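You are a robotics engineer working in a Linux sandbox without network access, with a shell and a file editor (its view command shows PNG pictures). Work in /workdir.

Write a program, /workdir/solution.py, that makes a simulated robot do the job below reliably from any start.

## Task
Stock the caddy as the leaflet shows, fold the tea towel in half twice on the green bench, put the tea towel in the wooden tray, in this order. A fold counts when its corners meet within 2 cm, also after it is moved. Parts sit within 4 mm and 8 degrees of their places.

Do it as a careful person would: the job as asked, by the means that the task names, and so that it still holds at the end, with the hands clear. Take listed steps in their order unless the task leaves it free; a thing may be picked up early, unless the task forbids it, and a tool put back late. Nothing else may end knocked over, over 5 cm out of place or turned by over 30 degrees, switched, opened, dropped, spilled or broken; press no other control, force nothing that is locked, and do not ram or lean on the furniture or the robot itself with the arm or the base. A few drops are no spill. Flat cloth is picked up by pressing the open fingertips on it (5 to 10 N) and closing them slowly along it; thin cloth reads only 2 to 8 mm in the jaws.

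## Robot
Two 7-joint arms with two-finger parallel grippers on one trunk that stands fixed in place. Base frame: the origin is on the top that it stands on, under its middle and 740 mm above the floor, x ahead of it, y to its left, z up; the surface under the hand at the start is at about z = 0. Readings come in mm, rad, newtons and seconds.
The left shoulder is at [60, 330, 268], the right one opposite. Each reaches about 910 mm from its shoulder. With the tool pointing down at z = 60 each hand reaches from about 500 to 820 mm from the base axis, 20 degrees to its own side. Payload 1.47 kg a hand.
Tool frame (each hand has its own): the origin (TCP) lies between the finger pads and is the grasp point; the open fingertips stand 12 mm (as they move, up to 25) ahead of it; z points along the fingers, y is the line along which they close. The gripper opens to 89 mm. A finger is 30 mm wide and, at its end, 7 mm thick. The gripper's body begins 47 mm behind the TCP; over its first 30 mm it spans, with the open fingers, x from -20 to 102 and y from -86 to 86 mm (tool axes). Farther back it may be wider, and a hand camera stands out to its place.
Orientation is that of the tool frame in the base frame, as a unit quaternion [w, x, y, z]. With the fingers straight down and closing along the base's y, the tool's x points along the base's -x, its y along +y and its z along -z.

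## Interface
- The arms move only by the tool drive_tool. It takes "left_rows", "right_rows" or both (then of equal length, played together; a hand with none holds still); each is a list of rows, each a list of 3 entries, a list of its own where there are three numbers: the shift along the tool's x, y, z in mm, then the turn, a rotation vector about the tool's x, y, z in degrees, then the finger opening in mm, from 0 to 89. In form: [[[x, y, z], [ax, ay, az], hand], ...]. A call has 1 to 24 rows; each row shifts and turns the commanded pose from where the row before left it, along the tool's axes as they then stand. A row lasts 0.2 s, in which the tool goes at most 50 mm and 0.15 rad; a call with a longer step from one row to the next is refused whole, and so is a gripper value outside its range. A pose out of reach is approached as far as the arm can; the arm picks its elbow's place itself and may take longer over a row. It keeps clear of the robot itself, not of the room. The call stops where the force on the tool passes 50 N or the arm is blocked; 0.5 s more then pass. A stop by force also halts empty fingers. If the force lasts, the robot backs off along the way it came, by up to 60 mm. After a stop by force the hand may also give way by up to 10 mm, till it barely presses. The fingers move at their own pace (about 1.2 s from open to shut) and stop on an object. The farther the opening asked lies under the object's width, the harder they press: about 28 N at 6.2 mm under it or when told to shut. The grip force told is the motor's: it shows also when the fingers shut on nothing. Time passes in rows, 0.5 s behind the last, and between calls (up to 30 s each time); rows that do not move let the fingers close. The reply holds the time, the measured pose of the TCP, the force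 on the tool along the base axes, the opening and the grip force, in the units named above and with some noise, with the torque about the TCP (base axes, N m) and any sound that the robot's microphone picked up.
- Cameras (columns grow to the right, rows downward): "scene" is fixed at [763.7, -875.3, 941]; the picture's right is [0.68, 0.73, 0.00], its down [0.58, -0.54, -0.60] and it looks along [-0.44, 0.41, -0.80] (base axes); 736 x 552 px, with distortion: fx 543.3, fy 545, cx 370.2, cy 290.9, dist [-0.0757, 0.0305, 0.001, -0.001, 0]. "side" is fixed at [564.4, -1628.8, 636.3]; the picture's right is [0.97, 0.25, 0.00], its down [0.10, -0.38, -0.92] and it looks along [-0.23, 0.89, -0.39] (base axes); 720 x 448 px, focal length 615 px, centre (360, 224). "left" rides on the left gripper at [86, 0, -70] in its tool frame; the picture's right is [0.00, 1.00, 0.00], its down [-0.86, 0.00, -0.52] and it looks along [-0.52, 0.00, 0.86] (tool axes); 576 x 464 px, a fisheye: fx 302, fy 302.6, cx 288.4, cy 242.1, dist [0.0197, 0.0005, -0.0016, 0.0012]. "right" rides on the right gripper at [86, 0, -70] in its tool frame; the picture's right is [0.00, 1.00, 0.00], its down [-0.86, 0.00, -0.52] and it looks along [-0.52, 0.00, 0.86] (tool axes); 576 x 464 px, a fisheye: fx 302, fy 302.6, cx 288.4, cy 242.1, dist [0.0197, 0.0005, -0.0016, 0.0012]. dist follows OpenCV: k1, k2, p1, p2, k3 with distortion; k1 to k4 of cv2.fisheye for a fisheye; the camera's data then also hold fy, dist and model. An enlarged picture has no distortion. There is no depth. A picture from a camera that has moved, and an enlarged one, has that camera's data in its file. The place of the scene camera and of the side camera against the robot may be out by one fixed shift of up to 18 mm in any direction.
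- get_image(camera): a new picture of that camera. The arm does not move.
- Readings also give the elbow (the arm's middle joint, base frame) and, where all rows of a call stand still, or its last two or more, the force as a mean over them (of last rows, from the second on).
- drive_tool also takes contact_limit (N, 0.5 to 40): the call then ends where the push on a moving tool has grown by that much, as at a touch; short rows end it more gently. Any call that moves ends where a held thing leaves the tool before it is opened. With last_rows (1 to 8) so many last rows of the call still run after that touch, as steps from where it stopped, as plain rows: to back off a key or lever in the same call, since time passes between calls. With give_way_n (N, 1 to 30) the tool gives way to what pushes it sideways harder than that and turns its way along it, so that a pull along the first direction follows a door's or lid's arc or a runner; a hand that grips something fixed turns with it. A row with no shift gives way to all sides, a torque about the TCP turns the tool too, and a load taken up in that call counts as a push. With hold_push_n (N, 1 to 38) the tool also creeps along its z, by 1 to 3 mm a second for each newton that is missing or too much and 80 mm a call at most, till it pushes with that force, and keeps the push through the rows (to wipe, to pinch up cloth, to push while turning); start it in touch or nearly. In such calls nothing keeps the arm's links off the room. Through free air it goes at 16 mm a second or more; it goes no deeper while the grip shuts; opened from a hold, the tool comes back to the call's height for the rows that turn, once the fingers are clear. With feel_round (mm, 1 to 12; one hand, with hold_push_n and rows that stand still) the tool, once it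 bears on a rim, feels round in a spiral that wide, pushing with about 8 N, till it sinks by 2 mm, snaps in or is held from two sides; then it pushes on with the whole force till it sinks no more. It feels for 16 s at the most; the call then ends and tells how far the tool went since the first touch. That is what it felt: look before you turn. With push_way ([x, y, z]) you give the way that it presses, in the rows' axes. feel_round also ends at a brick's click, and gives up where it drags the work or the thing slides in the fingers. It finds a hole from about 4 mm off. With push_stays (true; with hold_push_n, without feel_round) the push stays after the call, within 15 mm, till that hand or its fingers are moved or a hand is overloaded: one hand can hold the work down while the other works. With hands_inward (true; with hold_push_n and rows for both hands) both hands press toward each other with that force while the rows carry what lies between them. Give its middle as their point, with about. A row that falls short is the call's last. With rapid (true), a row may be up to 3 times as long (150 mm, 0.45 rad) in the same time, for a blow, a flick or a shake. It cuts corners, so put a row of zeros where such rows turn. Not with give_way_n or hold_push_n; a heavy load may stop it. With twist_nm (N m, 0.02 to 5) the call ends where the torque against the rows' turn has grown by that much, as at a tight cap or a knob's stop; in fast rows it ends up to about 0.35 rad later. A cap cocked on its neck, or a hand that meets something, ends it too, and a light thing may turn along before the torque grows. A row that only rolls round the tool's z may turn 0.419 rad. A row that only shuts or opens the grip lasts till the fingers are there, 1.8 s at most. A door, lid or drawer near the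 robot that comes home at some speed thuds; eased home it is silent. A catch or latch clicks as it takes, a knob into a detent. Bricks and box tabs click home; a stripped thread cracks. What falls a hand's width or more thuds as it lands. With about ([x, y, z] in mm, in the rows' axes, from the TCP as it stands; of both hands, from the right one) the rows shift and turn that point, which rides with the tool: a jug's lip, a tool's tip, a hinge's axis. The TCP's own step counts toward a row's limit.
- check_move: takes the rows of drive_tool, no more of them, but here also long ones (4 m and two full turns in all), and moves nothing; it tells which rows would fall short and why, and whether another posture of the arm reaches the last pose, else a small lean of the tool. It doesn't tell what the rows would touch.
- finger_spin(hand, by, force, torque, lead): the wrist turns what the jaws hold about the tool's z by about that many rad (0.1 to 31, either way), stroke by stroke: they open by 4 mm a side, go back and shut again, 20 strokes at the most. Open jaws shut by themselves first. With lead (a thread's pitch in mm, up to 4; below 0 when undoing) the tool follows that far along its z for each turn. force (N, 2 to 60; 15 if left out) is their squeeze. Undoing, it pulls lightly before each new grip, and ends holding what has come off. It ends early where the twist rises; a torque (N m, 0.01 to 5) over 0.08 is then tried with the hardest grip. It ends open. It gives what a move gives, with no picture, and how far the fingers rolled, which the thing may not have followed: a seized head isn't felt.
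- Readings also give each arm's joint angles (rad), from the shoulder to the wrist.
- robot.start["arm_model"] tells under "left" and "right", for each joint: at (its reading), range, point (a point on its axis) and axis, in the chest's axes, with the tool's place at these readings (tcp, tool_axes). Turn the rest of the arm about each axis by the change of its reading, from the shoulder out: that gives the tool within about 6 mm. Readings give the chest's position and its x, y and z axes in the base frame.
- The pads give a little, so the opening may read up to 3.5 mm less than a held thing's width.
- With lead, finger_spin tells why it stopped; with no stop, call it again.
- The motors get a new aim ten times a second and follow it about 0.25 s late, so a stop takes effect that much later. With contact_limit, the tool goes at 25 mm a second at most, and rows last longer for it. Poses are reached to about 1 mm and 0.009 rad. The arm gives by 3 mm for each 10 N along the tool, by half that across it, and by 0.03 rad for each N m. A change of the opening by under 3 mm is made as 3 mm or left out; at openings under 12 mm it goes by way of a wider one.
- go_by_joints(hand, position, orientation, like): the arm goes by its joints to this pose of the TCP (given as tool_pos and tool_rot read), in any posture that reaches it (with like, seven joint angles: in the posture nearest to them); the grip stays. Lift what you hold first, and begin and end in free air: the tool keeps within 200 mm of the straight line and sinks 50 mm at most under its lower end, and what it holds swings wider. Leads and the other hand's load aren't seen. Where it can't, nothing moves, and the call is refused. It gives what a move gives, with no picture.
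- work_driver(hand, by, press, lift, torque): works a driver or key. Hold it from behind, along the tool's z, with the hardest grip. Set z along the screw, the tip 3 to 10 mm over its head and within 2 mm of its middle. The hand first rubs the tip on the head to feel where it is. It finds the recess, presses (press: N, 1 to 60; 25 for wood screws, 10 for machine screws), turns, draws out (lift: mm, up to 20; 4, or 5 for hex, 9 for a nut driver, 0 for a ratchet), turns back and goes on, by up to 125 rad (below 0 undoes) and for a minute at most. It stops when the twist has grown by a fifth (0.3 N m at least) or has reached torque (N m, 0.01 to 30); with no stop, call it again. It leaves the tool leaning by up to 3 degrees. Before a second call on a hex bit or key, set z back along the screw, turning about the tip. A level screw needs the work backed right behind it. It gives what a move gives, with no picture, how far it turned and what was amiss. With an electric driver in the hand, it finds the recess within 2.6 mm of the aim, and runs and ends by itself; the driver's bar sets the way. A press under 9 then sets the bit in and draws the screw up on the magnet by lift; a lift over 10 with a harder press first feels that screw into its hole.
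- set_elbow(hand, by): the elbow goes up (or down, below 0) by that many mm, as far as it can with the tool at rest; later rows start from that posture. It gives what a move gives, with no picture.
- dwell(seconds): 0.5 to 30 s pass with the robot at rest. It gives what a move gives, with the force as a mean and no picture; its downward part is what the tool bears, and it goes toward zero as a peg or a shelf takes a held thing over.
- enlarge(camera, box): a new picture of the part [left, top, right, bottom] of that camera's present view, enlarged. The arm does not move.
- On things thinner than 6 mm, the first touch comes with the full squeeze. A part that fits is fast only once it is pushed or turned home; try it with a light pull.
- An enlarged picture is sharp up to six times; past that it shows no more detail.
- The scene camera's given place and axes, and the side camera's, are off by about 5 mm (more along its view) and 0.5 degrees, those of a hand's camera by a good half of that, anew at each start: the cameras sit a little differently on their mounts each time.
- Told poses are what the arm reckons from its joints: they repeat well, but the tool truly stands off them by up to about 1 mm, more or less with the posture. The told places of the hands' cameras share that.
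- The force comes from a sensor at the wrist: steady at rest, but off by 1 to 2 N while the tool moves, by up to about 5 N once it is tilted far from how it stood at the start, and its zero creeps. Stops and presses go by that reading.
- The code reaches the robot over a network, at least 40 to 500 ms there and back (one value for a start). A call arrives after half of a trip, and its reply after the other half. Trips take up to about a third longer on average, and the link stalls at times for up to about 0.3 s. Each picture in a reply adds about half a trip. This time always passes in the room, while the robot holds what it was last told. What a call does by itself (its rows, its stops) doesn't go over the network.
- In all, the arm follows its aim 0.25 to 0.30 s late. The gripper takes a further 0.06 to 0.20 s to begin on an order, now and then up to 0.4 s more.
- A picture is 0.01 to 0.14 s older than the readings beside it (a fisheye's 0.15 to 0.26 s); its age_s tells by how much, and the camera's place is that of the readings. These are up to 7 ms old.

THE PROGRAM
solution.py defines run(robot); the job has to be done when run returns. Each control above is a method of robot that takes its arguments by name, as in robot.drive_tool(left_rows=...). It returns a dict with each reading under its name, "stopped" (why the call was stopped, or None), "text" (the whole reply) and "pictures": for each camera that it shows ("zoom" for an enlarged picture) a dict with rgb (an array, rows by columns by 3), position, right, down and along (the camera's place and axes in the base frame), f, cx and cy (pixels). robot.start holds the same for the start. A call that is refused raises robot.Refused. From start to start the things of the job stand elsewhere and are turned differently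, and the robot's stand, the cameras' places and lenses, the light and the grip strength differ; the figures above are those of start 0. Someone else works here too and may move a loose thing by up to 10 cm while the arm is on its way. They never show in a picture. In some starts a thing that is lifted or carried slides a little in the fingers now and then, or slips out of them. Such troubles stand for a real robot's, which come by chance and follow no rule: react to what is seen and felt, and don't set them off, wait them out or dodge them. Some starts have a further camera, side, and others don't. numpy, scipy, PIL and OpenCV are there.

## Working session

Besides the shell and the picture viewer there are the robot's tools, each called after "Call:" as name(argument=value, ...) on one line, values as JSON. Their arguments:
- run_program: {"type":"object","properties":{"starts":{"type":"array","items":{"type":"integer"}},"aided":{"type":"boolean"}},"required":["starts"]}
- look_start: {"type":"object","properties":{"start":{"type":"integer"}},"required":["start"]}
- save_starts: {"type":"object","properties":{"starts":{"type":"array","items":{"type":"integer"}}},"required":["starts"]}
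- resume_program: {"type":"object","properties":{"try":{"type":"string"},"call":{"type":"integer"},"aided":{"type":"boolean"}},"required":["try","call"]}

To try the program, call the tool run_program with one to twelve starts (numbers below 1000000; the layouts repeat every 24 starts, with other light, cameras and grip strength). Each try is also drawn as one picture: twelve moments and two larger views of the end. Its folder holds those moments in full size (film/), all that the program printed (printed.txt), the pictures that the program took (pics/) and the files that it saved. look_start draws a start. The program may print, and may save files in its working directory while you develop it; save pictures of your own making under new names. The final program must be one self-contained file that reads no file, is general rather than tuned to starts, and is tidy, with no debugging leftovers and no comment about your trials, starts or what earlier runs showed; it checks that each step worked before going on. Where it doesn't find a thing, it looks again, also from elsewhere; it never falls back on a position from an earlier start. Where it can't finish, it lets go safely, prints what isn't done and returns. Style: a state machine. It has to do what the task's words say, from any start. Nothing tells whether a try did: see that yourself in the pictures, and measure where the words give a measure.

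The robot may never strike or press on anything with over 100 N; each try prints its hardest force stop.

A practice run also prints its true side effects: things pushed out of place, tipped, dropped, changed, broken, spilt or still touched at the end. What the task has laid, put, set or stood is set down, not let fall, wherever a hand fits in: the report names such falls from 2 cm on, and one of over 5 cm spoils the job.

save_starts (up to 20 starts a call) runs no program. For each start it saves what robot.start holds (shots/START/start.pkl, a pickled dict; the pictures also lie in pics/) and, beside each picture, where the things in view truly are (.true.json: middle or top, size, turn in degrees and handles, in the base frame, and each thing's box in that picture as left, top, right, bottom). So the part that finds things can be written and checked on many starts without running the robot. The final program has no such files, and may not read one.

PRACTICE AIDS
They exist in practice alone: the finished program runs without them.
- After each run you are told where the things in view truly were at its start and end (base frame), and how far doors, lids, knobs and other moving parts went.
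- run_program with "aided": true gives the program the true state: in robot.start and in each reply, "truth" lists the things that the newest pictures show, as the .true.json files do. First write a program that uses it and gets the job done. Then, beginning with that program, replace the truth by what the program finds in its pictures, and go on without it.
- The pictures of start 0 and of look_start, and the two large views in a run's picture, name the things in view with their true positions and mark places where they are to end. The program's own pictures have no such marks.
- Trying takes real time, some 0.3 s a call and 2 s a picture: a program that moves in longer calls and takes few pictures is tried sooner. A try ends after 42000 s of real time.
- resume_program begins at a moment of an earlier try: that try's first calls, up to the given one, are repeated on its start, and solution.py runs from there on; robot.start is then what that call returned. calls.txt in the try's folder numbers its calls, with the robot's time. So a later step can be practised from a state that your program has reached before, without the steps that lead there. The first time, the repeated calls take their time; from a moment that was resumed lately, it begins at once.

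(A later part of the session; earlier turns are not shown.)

```bash
cd /workdir && wc -l src/*.py && ls dev runs | head -80
```

```text
   24 src/p0_head.py
  148 src/p1_geom.py
  148 src/p2_things.py
  227 src/p3_plan.py
   70 src/p4_move.py
  219 src/p5_pic.py
  333 src/p6_find.py
  321 src/p7_stock.py
  252 src/p8_fold.py
   31 src/p9_run.py
 1773 total
dev:
base.py
base2.py
brief.sh
cad1.py
cad2.py
data.py
exp3.py
exp4.py
exp5.py
exp6.py
exp7.py
kin.py
last.sh
lay.py
log.py
logs.sh
mk.sh
mk2.sh
mock.py
mock2.py
mont.py
mot.py
truth.py
util.py
vis.py

runs:
003_start0
004_start0
005_start2
006_start2
006_start3
006_start4
006_start5
007_start14
008_start14
008_start15
008_start16
008_start2
008_start4
008_start8
009_start0
009_start1
009_start12
009_start13
009_start14
009_start16
009_start18
009_start2
009_start4
009_start6
009_start7
009_start8
010_start2
011_start2
012_start13
012_start14
012_start2
012_start4
012_start5
012_start8
013_start14
013_start2
013_start4
013_start8
014_start8
015_start8
016_start3
016_start9
017_start3
017_start9
018_start1
018_start10
018_start13
018_start15
018_start16
018_start19
018_start20
018_start4
```

```bash
cd /workdir && cat src/p0_head.py src/p1_geom.py src/p2_things.py
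```

```text
"""Stocks the paint caddy, folds the tea towel in half twice and lays it in the wooden tray.

Lengths are in mm and angles in degrees, in the base frame, unless said otherwise.
"""
import contextlib
import copy
import itertools
import time
from dataclasses import dataclass, replace
from functools import cached_property

import cv2
import numpy as np
from scipy import ndimage, stats
from scipy.spatial.transform import Rotation

HANDS = ("left", "right")
UP = np.array([0.0, 0.0, 1.0])


class Trouble(Exception):
    """A step did not work out; the message says what was seen or felt."""


# ------------------------------------------------------------------------------------ geometry

CORNERS = np.array([(1, 1), (-1, 1), (-1, -1), (1, -1)])


def vec(*values):
    return np.array(values, float)


def unit(vector):
    return vector / np.linalg.norm(vector, axis=-1, keepdims=True)


def length(vector):
    return float(np.linalg.norm(vector))


def heading(angle):
    """The level unit vector at this angle from the base's x."""
    return vec(np.cos(np.radians(angle)), np.sin(np.radians(angle)), 0)


def angle_of(vector):
    return float(np.degrees(np.arctan2(vector[1], vector[0])))


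def angle_between(a, b):
    return float(np.degrees(np.arctan2(length(np.cross(a, b)), np.dot(a, b))))


def wrapped(angle):
    return (angle + 180) % 360 - 180


def rotation(vector):
    """The matrix of a rotation vector (rad)."""
    return cv2.Rodrigues(np.asarray(vector, float))[0]


def turn_of(matrix):
    """The rotation vector (rad) of a matrix."""
    return Rotation.from_matrix(matrix).as_rotvec()


def swing(start, end):
    """The least rotation vector (rad) that takes one direction into another."""
    normal = np.cross(start, end)
    return normal / max(length(normal), 1e-12) * np.radians(angle_between(start, end))


def across(axis):
    """Two unit vectors square to the axis and to each other."""
    first = unit(np.cross(axis, np.eye(3)[np.argmin(np.abs(axis))]))
    return first, np.cross(axis, first)


def grid(first, second):
    return np.stack(np.meshgrid(first, second, indexing="ij"), -1).reshape(-1, 2)


def at_height(points, height):
    return np.column_stack([points, np.full(len(points), height)])


def circle(count):
    angles = np.linspace(0, 2 * np.pi, count, endpoint=False)
    return np.column_stack([np.cos(angles), np.sin(angles), np.zeros(count)])


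def hanging(camera_side, lean=0.0, toward=0.0):
    """Tool axes, fingers down, with the camera on one side and the wrist leaning to a heading."""
    side = heading(camera_side)
    upright = np.column_stack([side, np.cross(-UP, side), -UP])
    return rotation(np.radians(lean) * np.cross(UP, heading(toward))) @ upright


def fingertip(opening):
    """How far the fingertips stand ahead of the TCP; they swing on links as they close."""
    return float(np.sqrt(55.0 ** 2 - (opening / 2 - 8.2) ** 2) - 30)


@dataclass(frozen=True)
class Pose:
    p: np.ndarray
    R: np.ndarray

    def outer(self, points):
        """Takes points from this frame into the base frame."""
        return np.asarray(points) @ self.R.T + self.p

    def inner(self, points):
        """Takes points from the base frame into this frame."""
        return (np.asarray(points) - self.p) @ self.R

    def moved(self, shift):
        return Pose(self.p + shift, self.R)

    def raised(self, height):
        return self.moved(height * UP)

    def backed(self, distance):
        return self.moved(-distance * self.R[:, 2])


ORIGIN = Pose(np.zeros(3), np.eye(3))


def level_pose(x, y, angle):
    return Pose(vec(x, y, 0), rotation(np.radians(angle) * UP))


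def fingertips_at(point, axes, opening):
    """The tool pose that has the middle between the fingertips at this point."""
    return Pose(np.asarray(point, float), axes).backed(fingertip(opening))


def split_axes(axes):
    """Tool axes as a lean (rotation vector) and the camera's side before leaning."""
    lean = swing(-UP, axes[:, 2])
    return lean, angle_of(rotation(-lean) @ axes[:, 0])


def blend(start, end, shares, long_way=False):
    """Poses between two poses: lean and roll change evenly, the roll by the short or long way."""
    (lean0, side0), (lean1, side1) = split_axes(start.R), split_axes(end.R)
    roll = wrapped(side1 - side0)
    if long_way:
        roll -= 360 * np.sign(roll)
    return [Pose(start.p + s * (end.p - start.p), rotation(lean0 + s * (lean1 - lean0)) @ hanging(side0 + s * roll))
            for s in shares]


def rows_needed(start, end, step, turn=0.12):
    """How many rows the way between two poses takes, at a step (mm) and a turn (rad) a row."""
    (lean0, side0), (lean1, side1) = split_axes(start.R), split_axes(end.R)
    angle = np.hypot(length(lean1 - lean0), np.radians(wrapped(side1 - side0)))
    return max(1, int(np.ceil(max(length(end.p - start.p) / step, angle / turn))))


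def stepped(poses, step=40.0):
    """The poses, one a row, that lead through the given ones; the first is left out."""
    rows = []
    for start, end in zip(poses, poses[1:]):
        count = rows_needed(start, end, step)
        rows += blend(start, end, np.arange(1, count + 1) / count)
    return rows


# -------------------------------------------------------------------------------------- things

@dataclass(frozen=True)
class Kind:
    """A round part, measured from its foot: the end that goes into the caddy."""
    name: str
    bands: tuple        # (from, to, radius, colour)
    seams: tuple        # (where, radius) of lines round it
    ends: tuple         # (where, radius, rounding) of its ends
    mouth: float        # the radius of the opening in its top, if it has one
    grip: float         # where the fingertips reach down to when it stands
    width: float        # what the fingers close on there

    @property
    def radius(self):
        return self.bands[0][2]

    @property
    def height(self):
        return self.bands[-1][1]

    @property
    def colour(self):
        return self.bands[0][3]

    def beyond(self, depth):
        """What is left to see of it when it is sunk so deep."""
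        return replace(self, bands=tuple((max(start, depth), end, *rest) for start, end, *rest in self.bands if end > depth),
                       seams=tuple(seam for seam in self.seams if seam[0] > depth), ends=self.ends[1:])


def bottle(colour):
    return Kind(f"{colour} bottle",
                bands=((0, 13.7, 16.25, colour), (13.7, 49.7, 16.5, "white"), (49.7, 78, 16.35, colour),
                       (80, 100, 12.85, "white")),
                seams=((13.7, 16.5), (49.7, 16.5), (80, 12.85)), ends=((0, 16.25, 0.75), (100, 12.85, 0.8)),
                mouth=0, grip=84, width=25)


BRUSH = Kind("brush", bands=((0, 106, 6.0, "yellow"), (106, 130, 5.0, None), (130, 143, 4.0, "wood"),
                             (143, 150, 2.0, None)),
             seams=((105.6, 5.9), (129, 4.5)), ends=((0, 6.0, 3.3),), mouth=0, grip=92, width=12)
BEAKER = Kind("beaker", bands=((0, 70, 25.1, "blue"),), seams=(), ends=((0, 25.1, 2.1), (70, 25.1, 0)),
              mouth=22, grip=40, width=50)
BOTTLES = {colour: bottle(colour) for colour in ("purple", "orange", "black")}


@dataclass(frozen=True)
class Part:
    kind: Kind
    foot: np.ndarray
    axis: np.ndarray

    def at(self, distance):
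        return self.foot + np.multiply.outer(distance, self.axis)

    @property
    def middle(self):
        return self.at(self.kind.height / 2)

    @property
    def lean(self):
        return angle_between(self.axis, UP)

    @property
    def frame(self):
        return Pose(self.foot, np.column_stack([*across(self.axis), self.axis]))

    def relative_to(self, pose):
        return Part(self.kind, pose.inner(self.foot), self.axis @ pose.R)

    def carried_by(self, pose):
        return Part(self.kind, pose.outer(self.foot), pose.R @ self.axis)

    def skin(self):
        """Points spread over the part's surface."""
        first, second = across(self.axis)
        rings = []
        for start, end, radius, _ in self.kind.bands:
            angles = np.linspace(0, 2 * np.pi, max(6, int(radius)), endpoint=False)
            ring = radius * (np.outer(np.cos(angles), first) + np.outer(np.sin(angles), second))
            rings += [self.at(s) + ring for s in np.linspace(start, end, int((end - start) / 10) + 2)]
        return np.vstack(rings + [self.at(self.kind.height)])


@dataclass(frozen=True)
class Hole:
    """A hole in the caddy's frame, whose x runs along the caddy, away from the beaker's hole."""
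    x: float
    y: float
    radius: float
    floor: float

    @property
    def depth(self):
        return CADDY_TOP - self.floor


@dataclass(frozen=True)
class Cloth:
    """The towel's outline as it lies, open or folded: its frame's x runs along the stripes."""
    pose: Pose
    size: np.ndarray

    @property
    def corners(self):
        return self.pose.outer(at_height(CORNERS * self.size / 2, 0))

    def end(self, sign):
        """A frame in the middle of its far end (1) or near end (-1)."""
        return self.pose.moved(sign * self.size[0] / 2 * self.pose.R[:, 0])


TRAY_SIZE = (230.0, 190.0)
TRAY_TOP, TRAY_FLOOR = 30.0, 5.0
REST_TOP = 16.0
CADDY_SIZE = (240.0, 112.0)
CADDY_TOP = 45.0
BEAKER_HOLE = Hole(-85, -18, 25.5, 20)
BOTTLE_HOLES = tuple(Hole(x, -18, 17.1, 20) for x in (-20, 36, 92))
BRUSH_HOLES = tuple(Hole(x, 34, 6.5, 8) for x in (-20, 36, 92))
HOLES = (BEAKER_HOLE,) + BOTTLE_HOLES + BRUSH_HOLES

# The leaflet stands aslant. Its frame lies on the bench under the middle of its lower edge, and
# SHEET has its x along that edge and its y up the page. PLAN is the caddy as drawn from above.
SHEET = Pose(vec(0, 0, 5), rotation(np.radians((60, 0, 0))))
SHEET_SIZE = (420.0, 300.0)
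PLAN_MIDDLE, PLAN_SCALE = vec(134.2, 63.8), 0.51


def mouth_of(caddy, hole):
    return caddy.outer(vec(hole.x, hole.y, CADDY_TOP))


def seated(kind, caddy, hole):
    return Part(kind, caddy.outer(vec(hole.x, hole.y, hole.floor)), UP)


def caddy_skin(caddy):
    top = grid(np.linspace(-0.5, 0.5, 21), np.linspace(-0.5, 0.5, 10)) * CADDY_SIZE
    return caddy.outer(at_height(top, CADDY_TOP))


def leaflet_skin(leaflet):
    page = grid(np.linspace(-0.5, 0.5, 22), np.linspace(0, 1, 16)) * SHEET_SIZE
    return leaflet.outer(SHEET.outer(at_height(page, 0)))
```

```bash
cd /workdir && cat src/p3_plan.py src/p4_move.py
```

```text
# ------------------------------------------------------------------------------------ planning

ELBOW_BACK_LIMIT = -90.0        # the walls behind the bench and to its left
ELBOW_LEFT_LIMIT = 400.0
JAW_PLAY = 12.0                 # by how much the jaws open wider than a part that they go round
LEAST_ROOM = 6.0                # between the hand and other things
AMPLE_ROOM = 18.0
APPROACH = 70.0                 # how far above a grasp the hand stops to look
CARRY_HEIGHT = 60.0
HOVER = 16.0                    # how far above the caddy's top a part stops to be lined up


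class Kinematics:
    """One arm's joints, to foresee the postures that it takes along a way."""

    def __init__(self, start, hand):
        model, chest = start["arm_model"][hand], vec(*start["chest position"])
        self.rest, self.range = np.array(model["at"]), np.array(model["range"])
        self.points, self.axes = np.array(model["point"]) + chest, unit(np.array(model["axis"]))
        self.tool = Pose(np.array(model["tcp"]) + chest, np.array(model["tool_axes"]).T)

    def forward(self, joints):
        """The tool's pose, and a point and the axis of each joint."""
        turned, shifted, points, axes = np.eye(3), np.zeros(3), [], []
        for point, axis, angle in zip(self.points, self.axes, joints - self.rest):
            points.append(turned @ point + shifted)
            axes.append(turned @ axis)
            turned = turned @ rotation(axis * angle)
            shifted = points[-1] - turned @ point
        return Pose(turned @ self.tool.p + shifted, turned @ self.tool.R), np.array(points), np.array(axes)

    def solve(self, pose, joints, tries=25):
        """The joints nearest to the given ones that reach the pose and their points, or None."""
        for _ in range(tries):
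            tool, points, axes = self.forward(joints)
            error = np.r_[(pose.p - tool.p) / 300, cv2.Rodrigues(pose.R @ tool.R.T)[0].ravel()]
            if np.abs(error).max() < 3e-3:
                return joints, points
            jacobian = np.vstack([np.cross(axes, tool.p - points).T / 300, axes.T])
            error *= min(1.0, 0.2 / length(error))
            change = jacobian.T @ np.linalg.solve(jacobian @ jacobian.T + 1e-3 * np.eye(6), error)
            joints = np.clip(joints + change, *self.range.T)
        return None

    def follow(self, poses, joints, obstacles):
        """The joints after these poses; None if one is out of reach or the arm meets something."""
        for pose in poses:
            solution = self.solve(pose, joints)
            if solution is None:
                return None
            jump = np.abs(solution[0] - joints).max()
            joints, points = solution
            slack = np.minimum(joints - self.range[:, 0], self.range[:, 1] - joints).min()
            if (slack < 0.06 or jump > 0.5 or joints[3] > 2.9 or joints[5] < 0.2
                    or length(points[5] - points[0]) > 635
                    or points[2:4, 0].min() < ELBOW_BACK_LIMIT or points[2:4, 1].max() > ELBOW_LEFT_LIMIT
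                    or points[3:, 2].min() < 100
                    or min(distance_to_line(obstacles, *points[[i, i + 1]]) for i in (3, 4, 5)) < 65):
                return None
        return joints


def distance_to_line(points, start, end):
    way = end - start
    shares = np.clip((points - start) @ way / max(way @ way, 1e-9), 0, 1)
    return np.sqrt(((points - start - shares[:, None] * way) ** 2).sum(1).min(initial=1e9))


def hand_boxes(opening):
    """Boxes round one half of the hand: least and greatest x, y and z in the tool frame."""
    tip, pad = fingertip(opening), opening / 2
    return np.array([
        [(-15, pad, tip - 10), (15, pad + 7, tip)],             # fingertip
        [(-15, pad, tip - 38), (15, pad + 14, tip - 10)],       # finger
        [(-17, pad, tip - 56), (17, pad + 28, tip - 38)],       # finger joint
        [(-17, 0, -77), (17, 52 + 0.4 * opening, tip - 56)],    # links
        [(-22, 0, -100), (32, 52, -47)],                        # body
        [(-33, 0, -160), (41, 52, -100)],
        [(-54, 0, -130), (-31, 24, -86)],                       # plug
        [(30, 0, -135), (108, 14, -68)],                        # camera
        [(-45, 0, -290), (45, 45, -160)]], float)               # wrist


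def clearance(poses, opening, obstacles, load=None):
    """The least distance of the obstacles from the hand, and from its load, at these poses."""
    boxes = hand_boxes(opening)
    middles, halves = boxes.mean(1), (boxes[:, 1] - boxes[:, 0]) / 2
    least = 100.0
    for pose in poses:
        points = pose.inner(obstacles)
        if load is not None:
            least = min(least, distance_to_line(points, load.foot, load.at(load.kind.height)) - load.kind.radius)
        points[:, 1] = np.abs(points[:, 1])
        points = points[points[:, 1] < 140]
        beyond = np.maximum(np.abs(points[:, None] - middles) - halves, 0)
        least = min(least, np.sqrt((beyond ** 2).sum(2).min(initial=1e9)))
        upward = np.abs(pose.R[2]) * (1, -1, 1)
        lowest = pose.p[2] + middles @ (pose.R[2, 0], upward[1], pose.R[2, 2]) - halves @ np.abs(upward)
        least = min(least, lowest[2:].min())
    return least


def detours(start, end):
    """Ways between two poses, ever higher: arches, and ways straight up, across and down."""
    shares = np.linspace(0, 1, 6)
    for rise, long_way in itertools.product((0, 40, 80, 130, 180), (False, True)):
        inner = blend(start, end, shares, long_way)[1:-1]
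        yield [start, *[pose.raised(rise) for pose in inner], end]
        top = max(start.p[2], end.p[2]) + rise
        yield [start, *blend(*[pose.raised(top - pose.p[2]) for pose in (start, end)], shares, long_way), end]


def route(kinematics, joints, start, end, opening, obstacles, load=None):
    """A free way between two poses, as (poses, joints at its end); or None."""
    wanted = min(25.0, 0.8 * clearance([start, end], opening, obstacles, load))
    for corners in detours(start, end):
        poses = stepped(corners)
        if clearance(poses, opening, obstacles, load) >= wanted:
            reached = kinematics.follow(poses, joints, obstacles)
            if reached is not None:
                return poses, reached
    return None


def grip_width(load):
    """What the fingers close on: a part that was taken aslant is held by its body."""
    return load.kind.width if load.axis[2] < -0.9 else 2 * load.kind.radius


def over(grasp, distance):
    """The pose over a grasp from which the fingers come down without a sideways sweep."""
    closing = grasp.R[:, 1]
    return grasp.moved(distance * unit(UP - closing[2] * closing))


def grasps(part):
    """Tool poses that grip the part, each with a small charge for being less handy."""
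    kind = part.kind
    if part.lean < 30:
        upright = rotation(swing(UP, part.axis))
        return [(fingertips_at(part.at(kind.grip), upright @ hanging(side), kind.width), abs(side) / 90)
                for side in range(-180, 180, 15)]
    # A lying part is taken aslant, so that the hand comes from above also when the part stands.
    options = []
    along = part.at(min(71.0, 0.9 * kind.height))
    for slant, roll in itertools.product((45, 38, 31, 52), (0, -12, 12, -24, 24)):
        closing = rotation(np.radians(roll) * part.axis) @ unit(np.cross(part.axis, UP))
        upward = np.cross(closing, part.axis)
        z = -np.sin(np.radians(slant)) * part.axis - np.cos(np.radians(slant)) * upward
        x = -np.cos(np.radians(slant)) * part.axis + np.sin(np.radians(slant)) * upward
        depth = min(13.0, along[2] - 2.0) - (kind.radius + 14) * abs(closing[2]) * 0.6
        axes = np.column_stack([x, np.cross(z, x), z])
        pose = fingertips_at(along - depth * upward + 15 * x, axes, 2 * kind.radius)
        options.append((pose, abs(slant - 45) / 5 + abs(roll) / 3))
    return options


def standing(load, foot, axes):
    """The tool pose, with axes near the given ones, that stands its load upright on a point."""
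    axes = rotation(swing(axes @ load.axis, UP)) @ axes
    return Pose(foot - axes @ load.foot, axes)


def way_off(pose):
    """The way on which the open fingers leave a part that they have set down."""
    return [pose, pose.backed(40), pose.backed(40).raised(90)]


def landings(load, foot, obstacles, least_room=LEAST_ROOM):
    """Tool poses that stand the load on this point, the best first, each with its merit."""
    options = []
    for side in range(-180, 180, 15):
        pose = standing(load, foot, hanging(side))
        room = clearance([pose.raised(70), pose.raised(30), *way_off(pose)], grip_width(load) + 8, obstacles)
        if room > least_room:
            options.append((pose, min(room, AMPLE_ROOM) - abs(side) / 90))
    return sorted(options, key=lambda option: -option[1])


def above(landing, load, height=HOVER):
    """The pose over a landing in which the load's foot is so much higher than the caddy."""
    return landing.raised(CADDY_TOP + height - load.carried_by(landing).foot[2])


def way_to_land(kinematics, joints, start, load, options, obstacles):
    """The way to the pose above the first of these landings that the arm can do, or None."""
    for landing, _ in options:
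        high = above(landing, load, HOVER + 16)
        found = route(kinematics, joints, start, high, grip_width(load), obstacles, load)
        if found and kinematics.follow(stepped([high, *way_off(landing)]), found[1], obstacles) is not None:
            return found[0] + stepped([high, above(landing, load)], 8)
    return None


def lifted(grasp, load):
    """The pose over a grasp in which the load hangs clear of what stands on the bench."""
    return over(grasp, max(30.0, CARRY_HEIGHT - load.carried_by(grasp).skin()[:, 2].min()))


def choose_grasp(kinematics, joints, start, choices):
    """The best grasp that the arm can carry through, among choices of (part, foot, obstacles).

    Gives the part, the foot, the grasp and the way to the pose above it, or None.
    """
    options = []
    for part, foot, obstacles in choices:
        ends = {}
        for grasp, charge in grasps(part):
            load = part.relative_to(grasp)
            room = clearance([over(grasp, d) for d in (0, 30, APPROACH)], grip_width(load) + JAW_PLAY, obstacles)
            if room > LEAST_ROOM:
                slant = round(load.axis[2], 2)
                if slant not in ends:
                    ends[slant] = landings(load, foot, obstacles)[:6]
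                if ends[slant]:
                    merit = min(room, AMPLE_ROOM) - charge + ends[slant][0][1]
                    options.append((merit, part, foot, obstacles, grasp, ends[slant]))
    for _, part, foot, obstacles, grasp, ends in sorted(options, key=lambda option: -option[0])[:30]:
        load, approach = part.relative_to(grasp), over(grasp, APPROACH)
        found = route(kinematics, joints, start, approach, grip_width(load) + JAW_PLAY,
                      np.vstack([obstacles, part.skin()]))
        reached = found and kinematics.follow(stepped([approach, grasp, lifted(grasp, load)]), found[1], obstacles)
        if reached is not None and way_to_land(kinematics, reached, lifted(grasp, load), load, ends, obstacles):
            return part, foot, grasp, found[0]
    return None




# -------------------------------------------------------------------------------------- motion

class Arms:
    """Drives the tools along poses and keeps the latest readings."""

    def __init__(self, robot):
        self.robot, self.reading = robot, robot.start
        self.opening = {hand: min(89.0, self.gap(hand)) for hand in HANDS}

    def pose(self, hand):
        w, x, y, z = self.reading[f"{hand}_tool_rot"]
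        return Pose(vec(*self.reading[f"{hand}_tool_pos"]), Rotation.from_quat([x, y, z, w]).as_matrix())

    def joints(self, hand):
        return vec(*self.reading[f"{hand}_joint angles"])

    def gap(self, hand):
        return self.reading[f"{hand}_finger_gap"]

    def force(self, hand):
        return vec(*self.reading[f"{hand}_wrist_force"])

    def play(self, ways, openings=None, **options):
        """Plays poses, one a row, for each hand; tells why the robot stopped early, or None."""
        rows = {}
        for hand, poses in ways.items():
            asked = np.broadcast_to(self.opening[hand] if openings is None else openings, len(poses))
            rows[hand] = [[a.inner(b.p).tolist(), np.degrees(turn_of(a.R.T @ b.R)).tolist(), float(opening)]
                          for a, b, opening in zip([self.pose(hand), *poses], poses, asked)]
        count = len(next(iter(rows.values())))
        for chunk in np.array_split(np.arange(count), -(-count // 24)):
            self.reading = self.robot.drive_tool(
                **{f"{hand}_rows": rows[hand][chunk[0]:chunk[-1] + 1] for hand in rows}, **options)
            self.opening.update({hand: rows[hand][chunk[-1]][2] for hand in rows})
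            if self.reading["stopped"]:
                break
        return self.reading["stopped"]

    def follow(self, ways, openings=None):
        """Plays poses through free air; the hands have to arrive."""
        stopped = self.play(ways, openings)
        for hand, poses in ways.items():
            if stopped or length(self.pose(hand).p - poses[-1].p) > 8:
                raise Trouble(stopped or f"the {hand} hand fell short of its aim")

    def move(self, hand, *poses, step=40.0, opening=None):
        self.follow({hand: stepped([self.pose(hand), *poses], step)}, opening)

    def feel(self, hand, pose, step, limit):
        """Goes toward a pose until the hand meets something; tells how far it stayed away."""
        self.play({hand: stepped([self.pose(hand), pose], step)}, contact_limit=limit)
        return length(self.pose(hand).p - pose.p)

    def grip(self, hand, opening):
        """Moves the fingers alone, and tells where they have come to rest."""
        self.play({hand: [self.pose(hand)] * 2}, opening)
        return self.gap(hand)

    def take_posture(self, hand, joints, play=0.3):
        """Swings the elbow, with the tool high and free, to be near these joints if it can."""
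        pose = self.pose(hand)
        if np.abs(self.joints(hand) - joints).max() > play:
            with contextlib.suppress(self.robot.Refused):
                self.reading = self.robot.go_by_joints(
                    hand=hand, position=pose.p.tolist(), like=list(joints),
                    orientation=np.roll(Rotation.from_matrix(pose.R).as_quat(), 1).tolist())
```

```bash
cd /workdir && cat src/p5_pic.py
```

```text
# ------------------------------------------------------------------------------------ pictures

# Logarithms of red over green, blue over green and brightness, counted from the bench's green:
# their means and their spreads.
COLOURS = {
    "green": ((0.0, 0.0, -0.1), (0.06, 0.06, 0.6)),
    "white": ((0.24, 0.14, 0.2), (0.08, 0.11, 0.45)),
    "black": ((0.15, 0.05, -1.1), (0.14, 0.16, 0.4)),
    "wood": ((0.51, -0.18, 0.15), (0.09, 0.12, 0.35)),
    "dark wood": ((0.55, -0.19, -0.9), (0.12, 0.14, 0.5)),
    "yellow": ((0.41, -0.85, 0.3), (0.10, 0.35, 0.4)),
    "orange": ((0.88, -0.70, 0.3), (0.18, 0.35, 0.5)),
    "red": ((1.0, 0.13, 0.2), (0.25, 0.12, 0.5)),
    "purple": ((0.58, 0.79, -0.1), (0.18, 0.25, 0.6)),
    "blue": ((-0.4, 0.42, -0.1), (0.24, 0.16, 0.7))}


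class Picture:
    """A picture and its camera; mount is the camera's true pose within its told one."""

    def __init__(self, data, mount=ORIGIN, covers=()):
        self.data, self.covers = data, covers
        self.rgb = cv2.GaussianBlur(data["rgb"].astype(np.float32), (0, 0), 0.6)
        told = Pose(vec(*data["position"]), np.column_stack([data["right"], data["down"], data["along"]]))
        self.camera = Pose(told.outer(mount.p), told.R @ mount.R)
        self.focal, self.centre = vec(data["f"], data.get("fy", data["f"])), vec(data["cx"], data["cy"])

    def without(self, covers):
        """The same picture, but for what these clouds of points cover."""
        other = copy.copy(self)
        other.likeness, other.covers = self.likeness, [*self.covers, *covers]
        vars(other).pop("clear", None)
        return other

    def project(self, points):
        x, y, z = np.moveaxis(self.camera.inner(points), -1, 0)
        model, k = self.data.get("model"), self.data.get("dist")
        if model == "fisheye":
            radius = np.maximum(np.hypot(x, y), 1e-9)
            angle = np.minimum(np.arctan2(radius, z), 1.5)
            scale = angle * np.polyval([*k[::-1], 1], angle ** 2) / radius
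            x, y = x * scale, y * scale
        else:
            x, y = x / np.maximum(z, 1), y / np.maximum(z, 1)
            if model:
                square = np.minimum(x * x + y * y, 2)
                scale = np.polyval([k[4], k[1], k[0], 1], square)
                x, y = (x * scale + 2 * k[2] * x * y + k[3] * (square + 2 * x * x),
                        y * scale + k[2] * (square + 2 * y * y) + 2 * k[3] * x * y)
        return np.stack([x, y], -1) * self.focal + self.centre

    def cells(self, points):
        """The row and the column at which points show, or of the border where they lie outside."""
        pixels = np.clip(self.project(points) + 0.5, 0, vec(*self.rgb.shape[1::-1]) - 1).astype(int)
        return pixels[..., 1], pixels[..., 0]

    @cached_property
    def clear(self):
        """Where the picture shows the room: not its border, its dark corners or what covers it."""
        mask = np.zeros(self.rgb.shape[:2], np.uint8)
        mask[3:-3, 3:-3] = 1
        if self.data.get("model") == "fisheye":
            rows, columns = np.indices(mask.shape)
            mask[np.hypot(columns - self.centre[0], rows - self.centre[1]) > 1.05 * self.focal[0]] = 0
        for points in self.covers:
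            cv2.fillConvexPoly(mask, cv2.convexHull(self.project(points).clip(-9e3, 9e3).astype(np.int32)), 0)
        return mask.astype(bool)

    @cached_property
    def likeness(self):
        """For each pixel and each of the COLOURS, how sure it is to have that colour."""
        red, green, blue = np.moveaxis(np.log(self.rgb + 8), -1, 0)
        traits = np.dstack([red - green, blue - green, np.maximum(red, np.maximum(green, blue))])
        bench = traits[(traits[..., 0] < -0.1) & (traits[..., 1] < -0.1) & (green > 4)]
        traits -= np.median(bench, 0) if len(bench) > 2000 else (-0.19, -0.26, 5.0)
        odds = np.dstack([(1 + (((traits - mean) / spread) ** 2).sum(2) / 8) ** -6 for mean, spread in COLOURS.values()])
        return (odds / (odds.sum(2, keepdims=True) + 2e-3)).astype(np.float32)

    def shows(self, colours, cells=(slice(None), slice(None))):
        """How sure these cells, or all, are to have one of the colours."""
        return sum(self.likeness[(*cells, list(COLOURS).index(colour))] for colour in colours)

    def edges(self, points, tangents, reach):
        """The picture's edges within reach (mm) of these points.

        Gives a pixel on each edge, the edge's normal in the picture, and whether there is one.
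        """
        pixels = self.project(points)
        along = unit(self.project(points + 0.2 * tangents) - pixels + 1e-9)
        normals = along[:, ::-1] * (1, -1)
        span = np.maximum(reach * self.focal[0] / np.linalg.norm(points - self.camera.p, axis=1), 1.5)
        offsets = np.arange(-int(span.max()) - 4, int(span.max()) + 5.0)
        lines = pixels[:, None] + offsets[:, None] * normals[:, None]
        profiles = np.mean([cv2.remap(self.rgb, (lines + shift * along[:, None]).astype(np.float32), None,
                                      cv2.INTER_LINEAR, borderMode=cv2.BORDER_REPLICATE) for shift in (-2, 0, 2)], 0)
        slopes = np.linalg.norm(ndimage.gaussian_filter1d(profiles, 0.9, axis=1, order=1), axis=2)
        before, at, after = slopes[:, :-2], slopes[:, 1:-1], slopes[:, 2:]
        places = offsets[1:-1] + 0.5 * (after - before) / np.maximum(2 * at - before - after, 1e-6)
        strength = at / (profiles.mean((1, 2))[:, None] + 40)
        peaks = (at >= before) & (at > after) & (strength > 0.025) & (np.abs(places) < span[:, None])
        merit = peaks * np.minimum(strength, 0.2) ** 0.5 * np.exp(-np.minimum((places / span[:, None]) ** 2, 9))
        best = np.take_along_axis(places * peaks, merit.argmax(1)[:, None], 1)
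        return pixels + best * normals, normals, peaks.any(1)


def fit_edges(pictures, outline, spreads, reaches):
    """Fits values, which start at zero, so that an outline lies on the pictures' edges.

    outline(values, picture) gives points, their tangents and which of them face the camera.
    Returns the values and the share of the outline that lies on edges.
    """
    spreads = np.asarray(spreads, float)
    values, support = np.zeros(len(spreads)), 0.0
    for reach in reaches:
        errors, slopes, slack, expected = [np.zeros(0)], [np.zeros((0, len(values)))], [np.zeros(0)], 1
        for picture in pictures:
            points, tangents, facing = outline(values, picture)
            used = np.flatnonzero(facing & picture.clear[picture.cells(points)])
            if not len(used):
                continue
            expected += len(used)
            pixels, normals, found = picture.edges(points[used], tangents[used], reach)
            scale = np.linalg.norm(points[used] - picture.camera.p, axis=1) / picture.focal[0]
            noise = np.hypot(0.12, 0.6 * scale)
            misses = np.array([((picture.project(outline(values + step, picture)[0][used]) - pixels) * normals).sum(1)
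                               for step in np.vstack([0 * values, 0.01 * np.diag(spreads)])]) * scale / noise
            errors.append(misses[0, found])
            slopes.append((misses[1:] - misses[0]).T[found] / 0.01)
            slack.append(np.maximum(1.0, 0.25 * reach / noise[found]))
        errors, slopes, slack = np.concatenate(errors), np.vstack(slopes), np.concatenate(slack)
        change = np.zeros(len(values))
        for _ in range(6):
            weights = (1 + ((errors + slopes @ change) / slack) ** 2 / 2) ** -2 / slack ** 2
            change = -np.linalg.solve((slopes.T * weights) @ slopes + np.eye(len(values)),
                                      (slopes.T * weights) @ errors + values / spreads)
        values = values + change * spreads
        support = (np.abs(errors + slopes @ change) < 2).sum() / expected
    return values, support


def match(pictures, patches, places, axes):
    """How well coloured patches agree with the pictures, at each of many poses of their frame.

    A patch is (colours, points, normals). Each patch has to agree; what can't be seen counts little.
    """
    scores = np.ones(len(places))
    for colours, points, normals in patches:
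        points = points @ axes.transpose(0, 2, 1) + places[:, None]
        normals = np.broadcast_to(normals, points.shape[1:]) @ axes.transpose(0, 2, 1)
        agreed, weight = 0.0, 0.0
        for picture in pictures:
            cells = picture.cells(points)
            seen = np.clip(3 * (unit(picture.camera.p - points) * normals).sum(2) - 0.5, 0, 1) * picture.clear[cells]
            agreed += (seen * picture.shows(colours, cells)).mean(1)
            weight += seen.mean(1)
        scores *= (agreed + 0.005) / (weight + 0.02)
    return scores ** (1 / len(patches))


def hand_covers(pose, opening):
    """Points round the fingers and the body of a hand, which hide things from its camera."""
    boxes = hand_boxes(opening)[:5]
    boxes[:4, 0, 1] = opening / 2 - 2
    lattice = np.array(list(itertools.product(np.linspace(0, 1, 5), repeat=3)))
    return [pose.outer((low + lattice * (high - low)) * (1, side, 1)) for low, high in boxes for side in (-1, 1)]


def search(pictures, patches, posture, area, step, turns):
    """Where in an area (its least and greatest x and y) these patches match best: (pose, score).

    Their frame keeps the posture's height and slant. It is tried wherever the first patch's
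    colour shows, at steps (mm) and turned by each angle of a range.
    """
    pivot = posture.outer(patches[0][1]).mean(0)
    spots = at_height(grid(*[np.arange(low, high, step) for low, high in zip(*area)]), pivot[2])
    votes = 0
    for picture in pictures:
        cells, shown = picture.cells(spots), picture.shows(patches[0][0]) * picture.clear > 0.7
        votes += picture.clear[cells] * np.where(ndimage.maximum_filter(shown, 13)[cells], 2, -1)

    def poses(trials):
        spins = Rotation.from_rotvec(np.outer(np.radians(trials[:, 2]), UP)).as_matrix()
        return spins @ (posture.p - pivot) + at_height(trials[:, :2], pivot[2]), spins @ posture.R

    def scores(trials):
        batches = np.array_split(trials, len(trials) // 2000 + 1)
        return np.concatenate([match(pictures, patches, *poses(batch)) for batch in batches])

    trials = np.array([(x, y, angle) for x, y, _ in spots[votes > 0] for angle in turns] or [pivot])
    seeds, dice = trials[np.argsort(-scores(trials))[:16]], np.random.default_rng(0)
    for scale in (0.8, 0.6, 0.4, 0.3, 0.2):
        trials = seeds[:, None] + scale * dice.normal(size=(len(seeds), 30, 3)) * (step, step, turns.step)
        trials[:, 0] = seeds
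        marks = scores(trials.reshape(-1, 3)).reshape(len(seeds), -1)
        seeds = trials[np.arange(len(seeds)), marks.argmax(1)]
    places, axes = poses(seeds[[marks.max(1).argmax()]])
    return Pose(places[0], axes[0]), marks.max()


class Eyes:
    """Takes pictures with the right hand's camera."""

    def __init__(self, robot, arms):
        self.robot, self.arms, self.mount = robot, arms, ORIGIN

    def look(self):
        time.sleep(0.2)     # a picture lags behind the arm
        return Picture(self.robot.get_image(camera="right")["pictures"]["right"], self.mount,
                       hand_covers(self.arms.pose("right"), self.arms.gap("right")))

    def zoom(self, view, points):
        """An enlarged picture of the part of the present view in which these points lie."""
        pixels, size = view.project(points), vec(*view.rgb.shape[1::-1])
        half = np.clip(np.ptp(pixels, axis=0).max() / 2 + 14, 48, size.min() / 2 - 2)
        middle = np.clip((pixels.min(0) + pixels.max(0)) / 2, half, size - half)
        box = np.r_[middle - half, middle + half].astype(int).tolist()
        return Picture(self.robot.enlarge(camera="right", box=box)["pictures"]["zoom"], self.mount, view.covers)
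```

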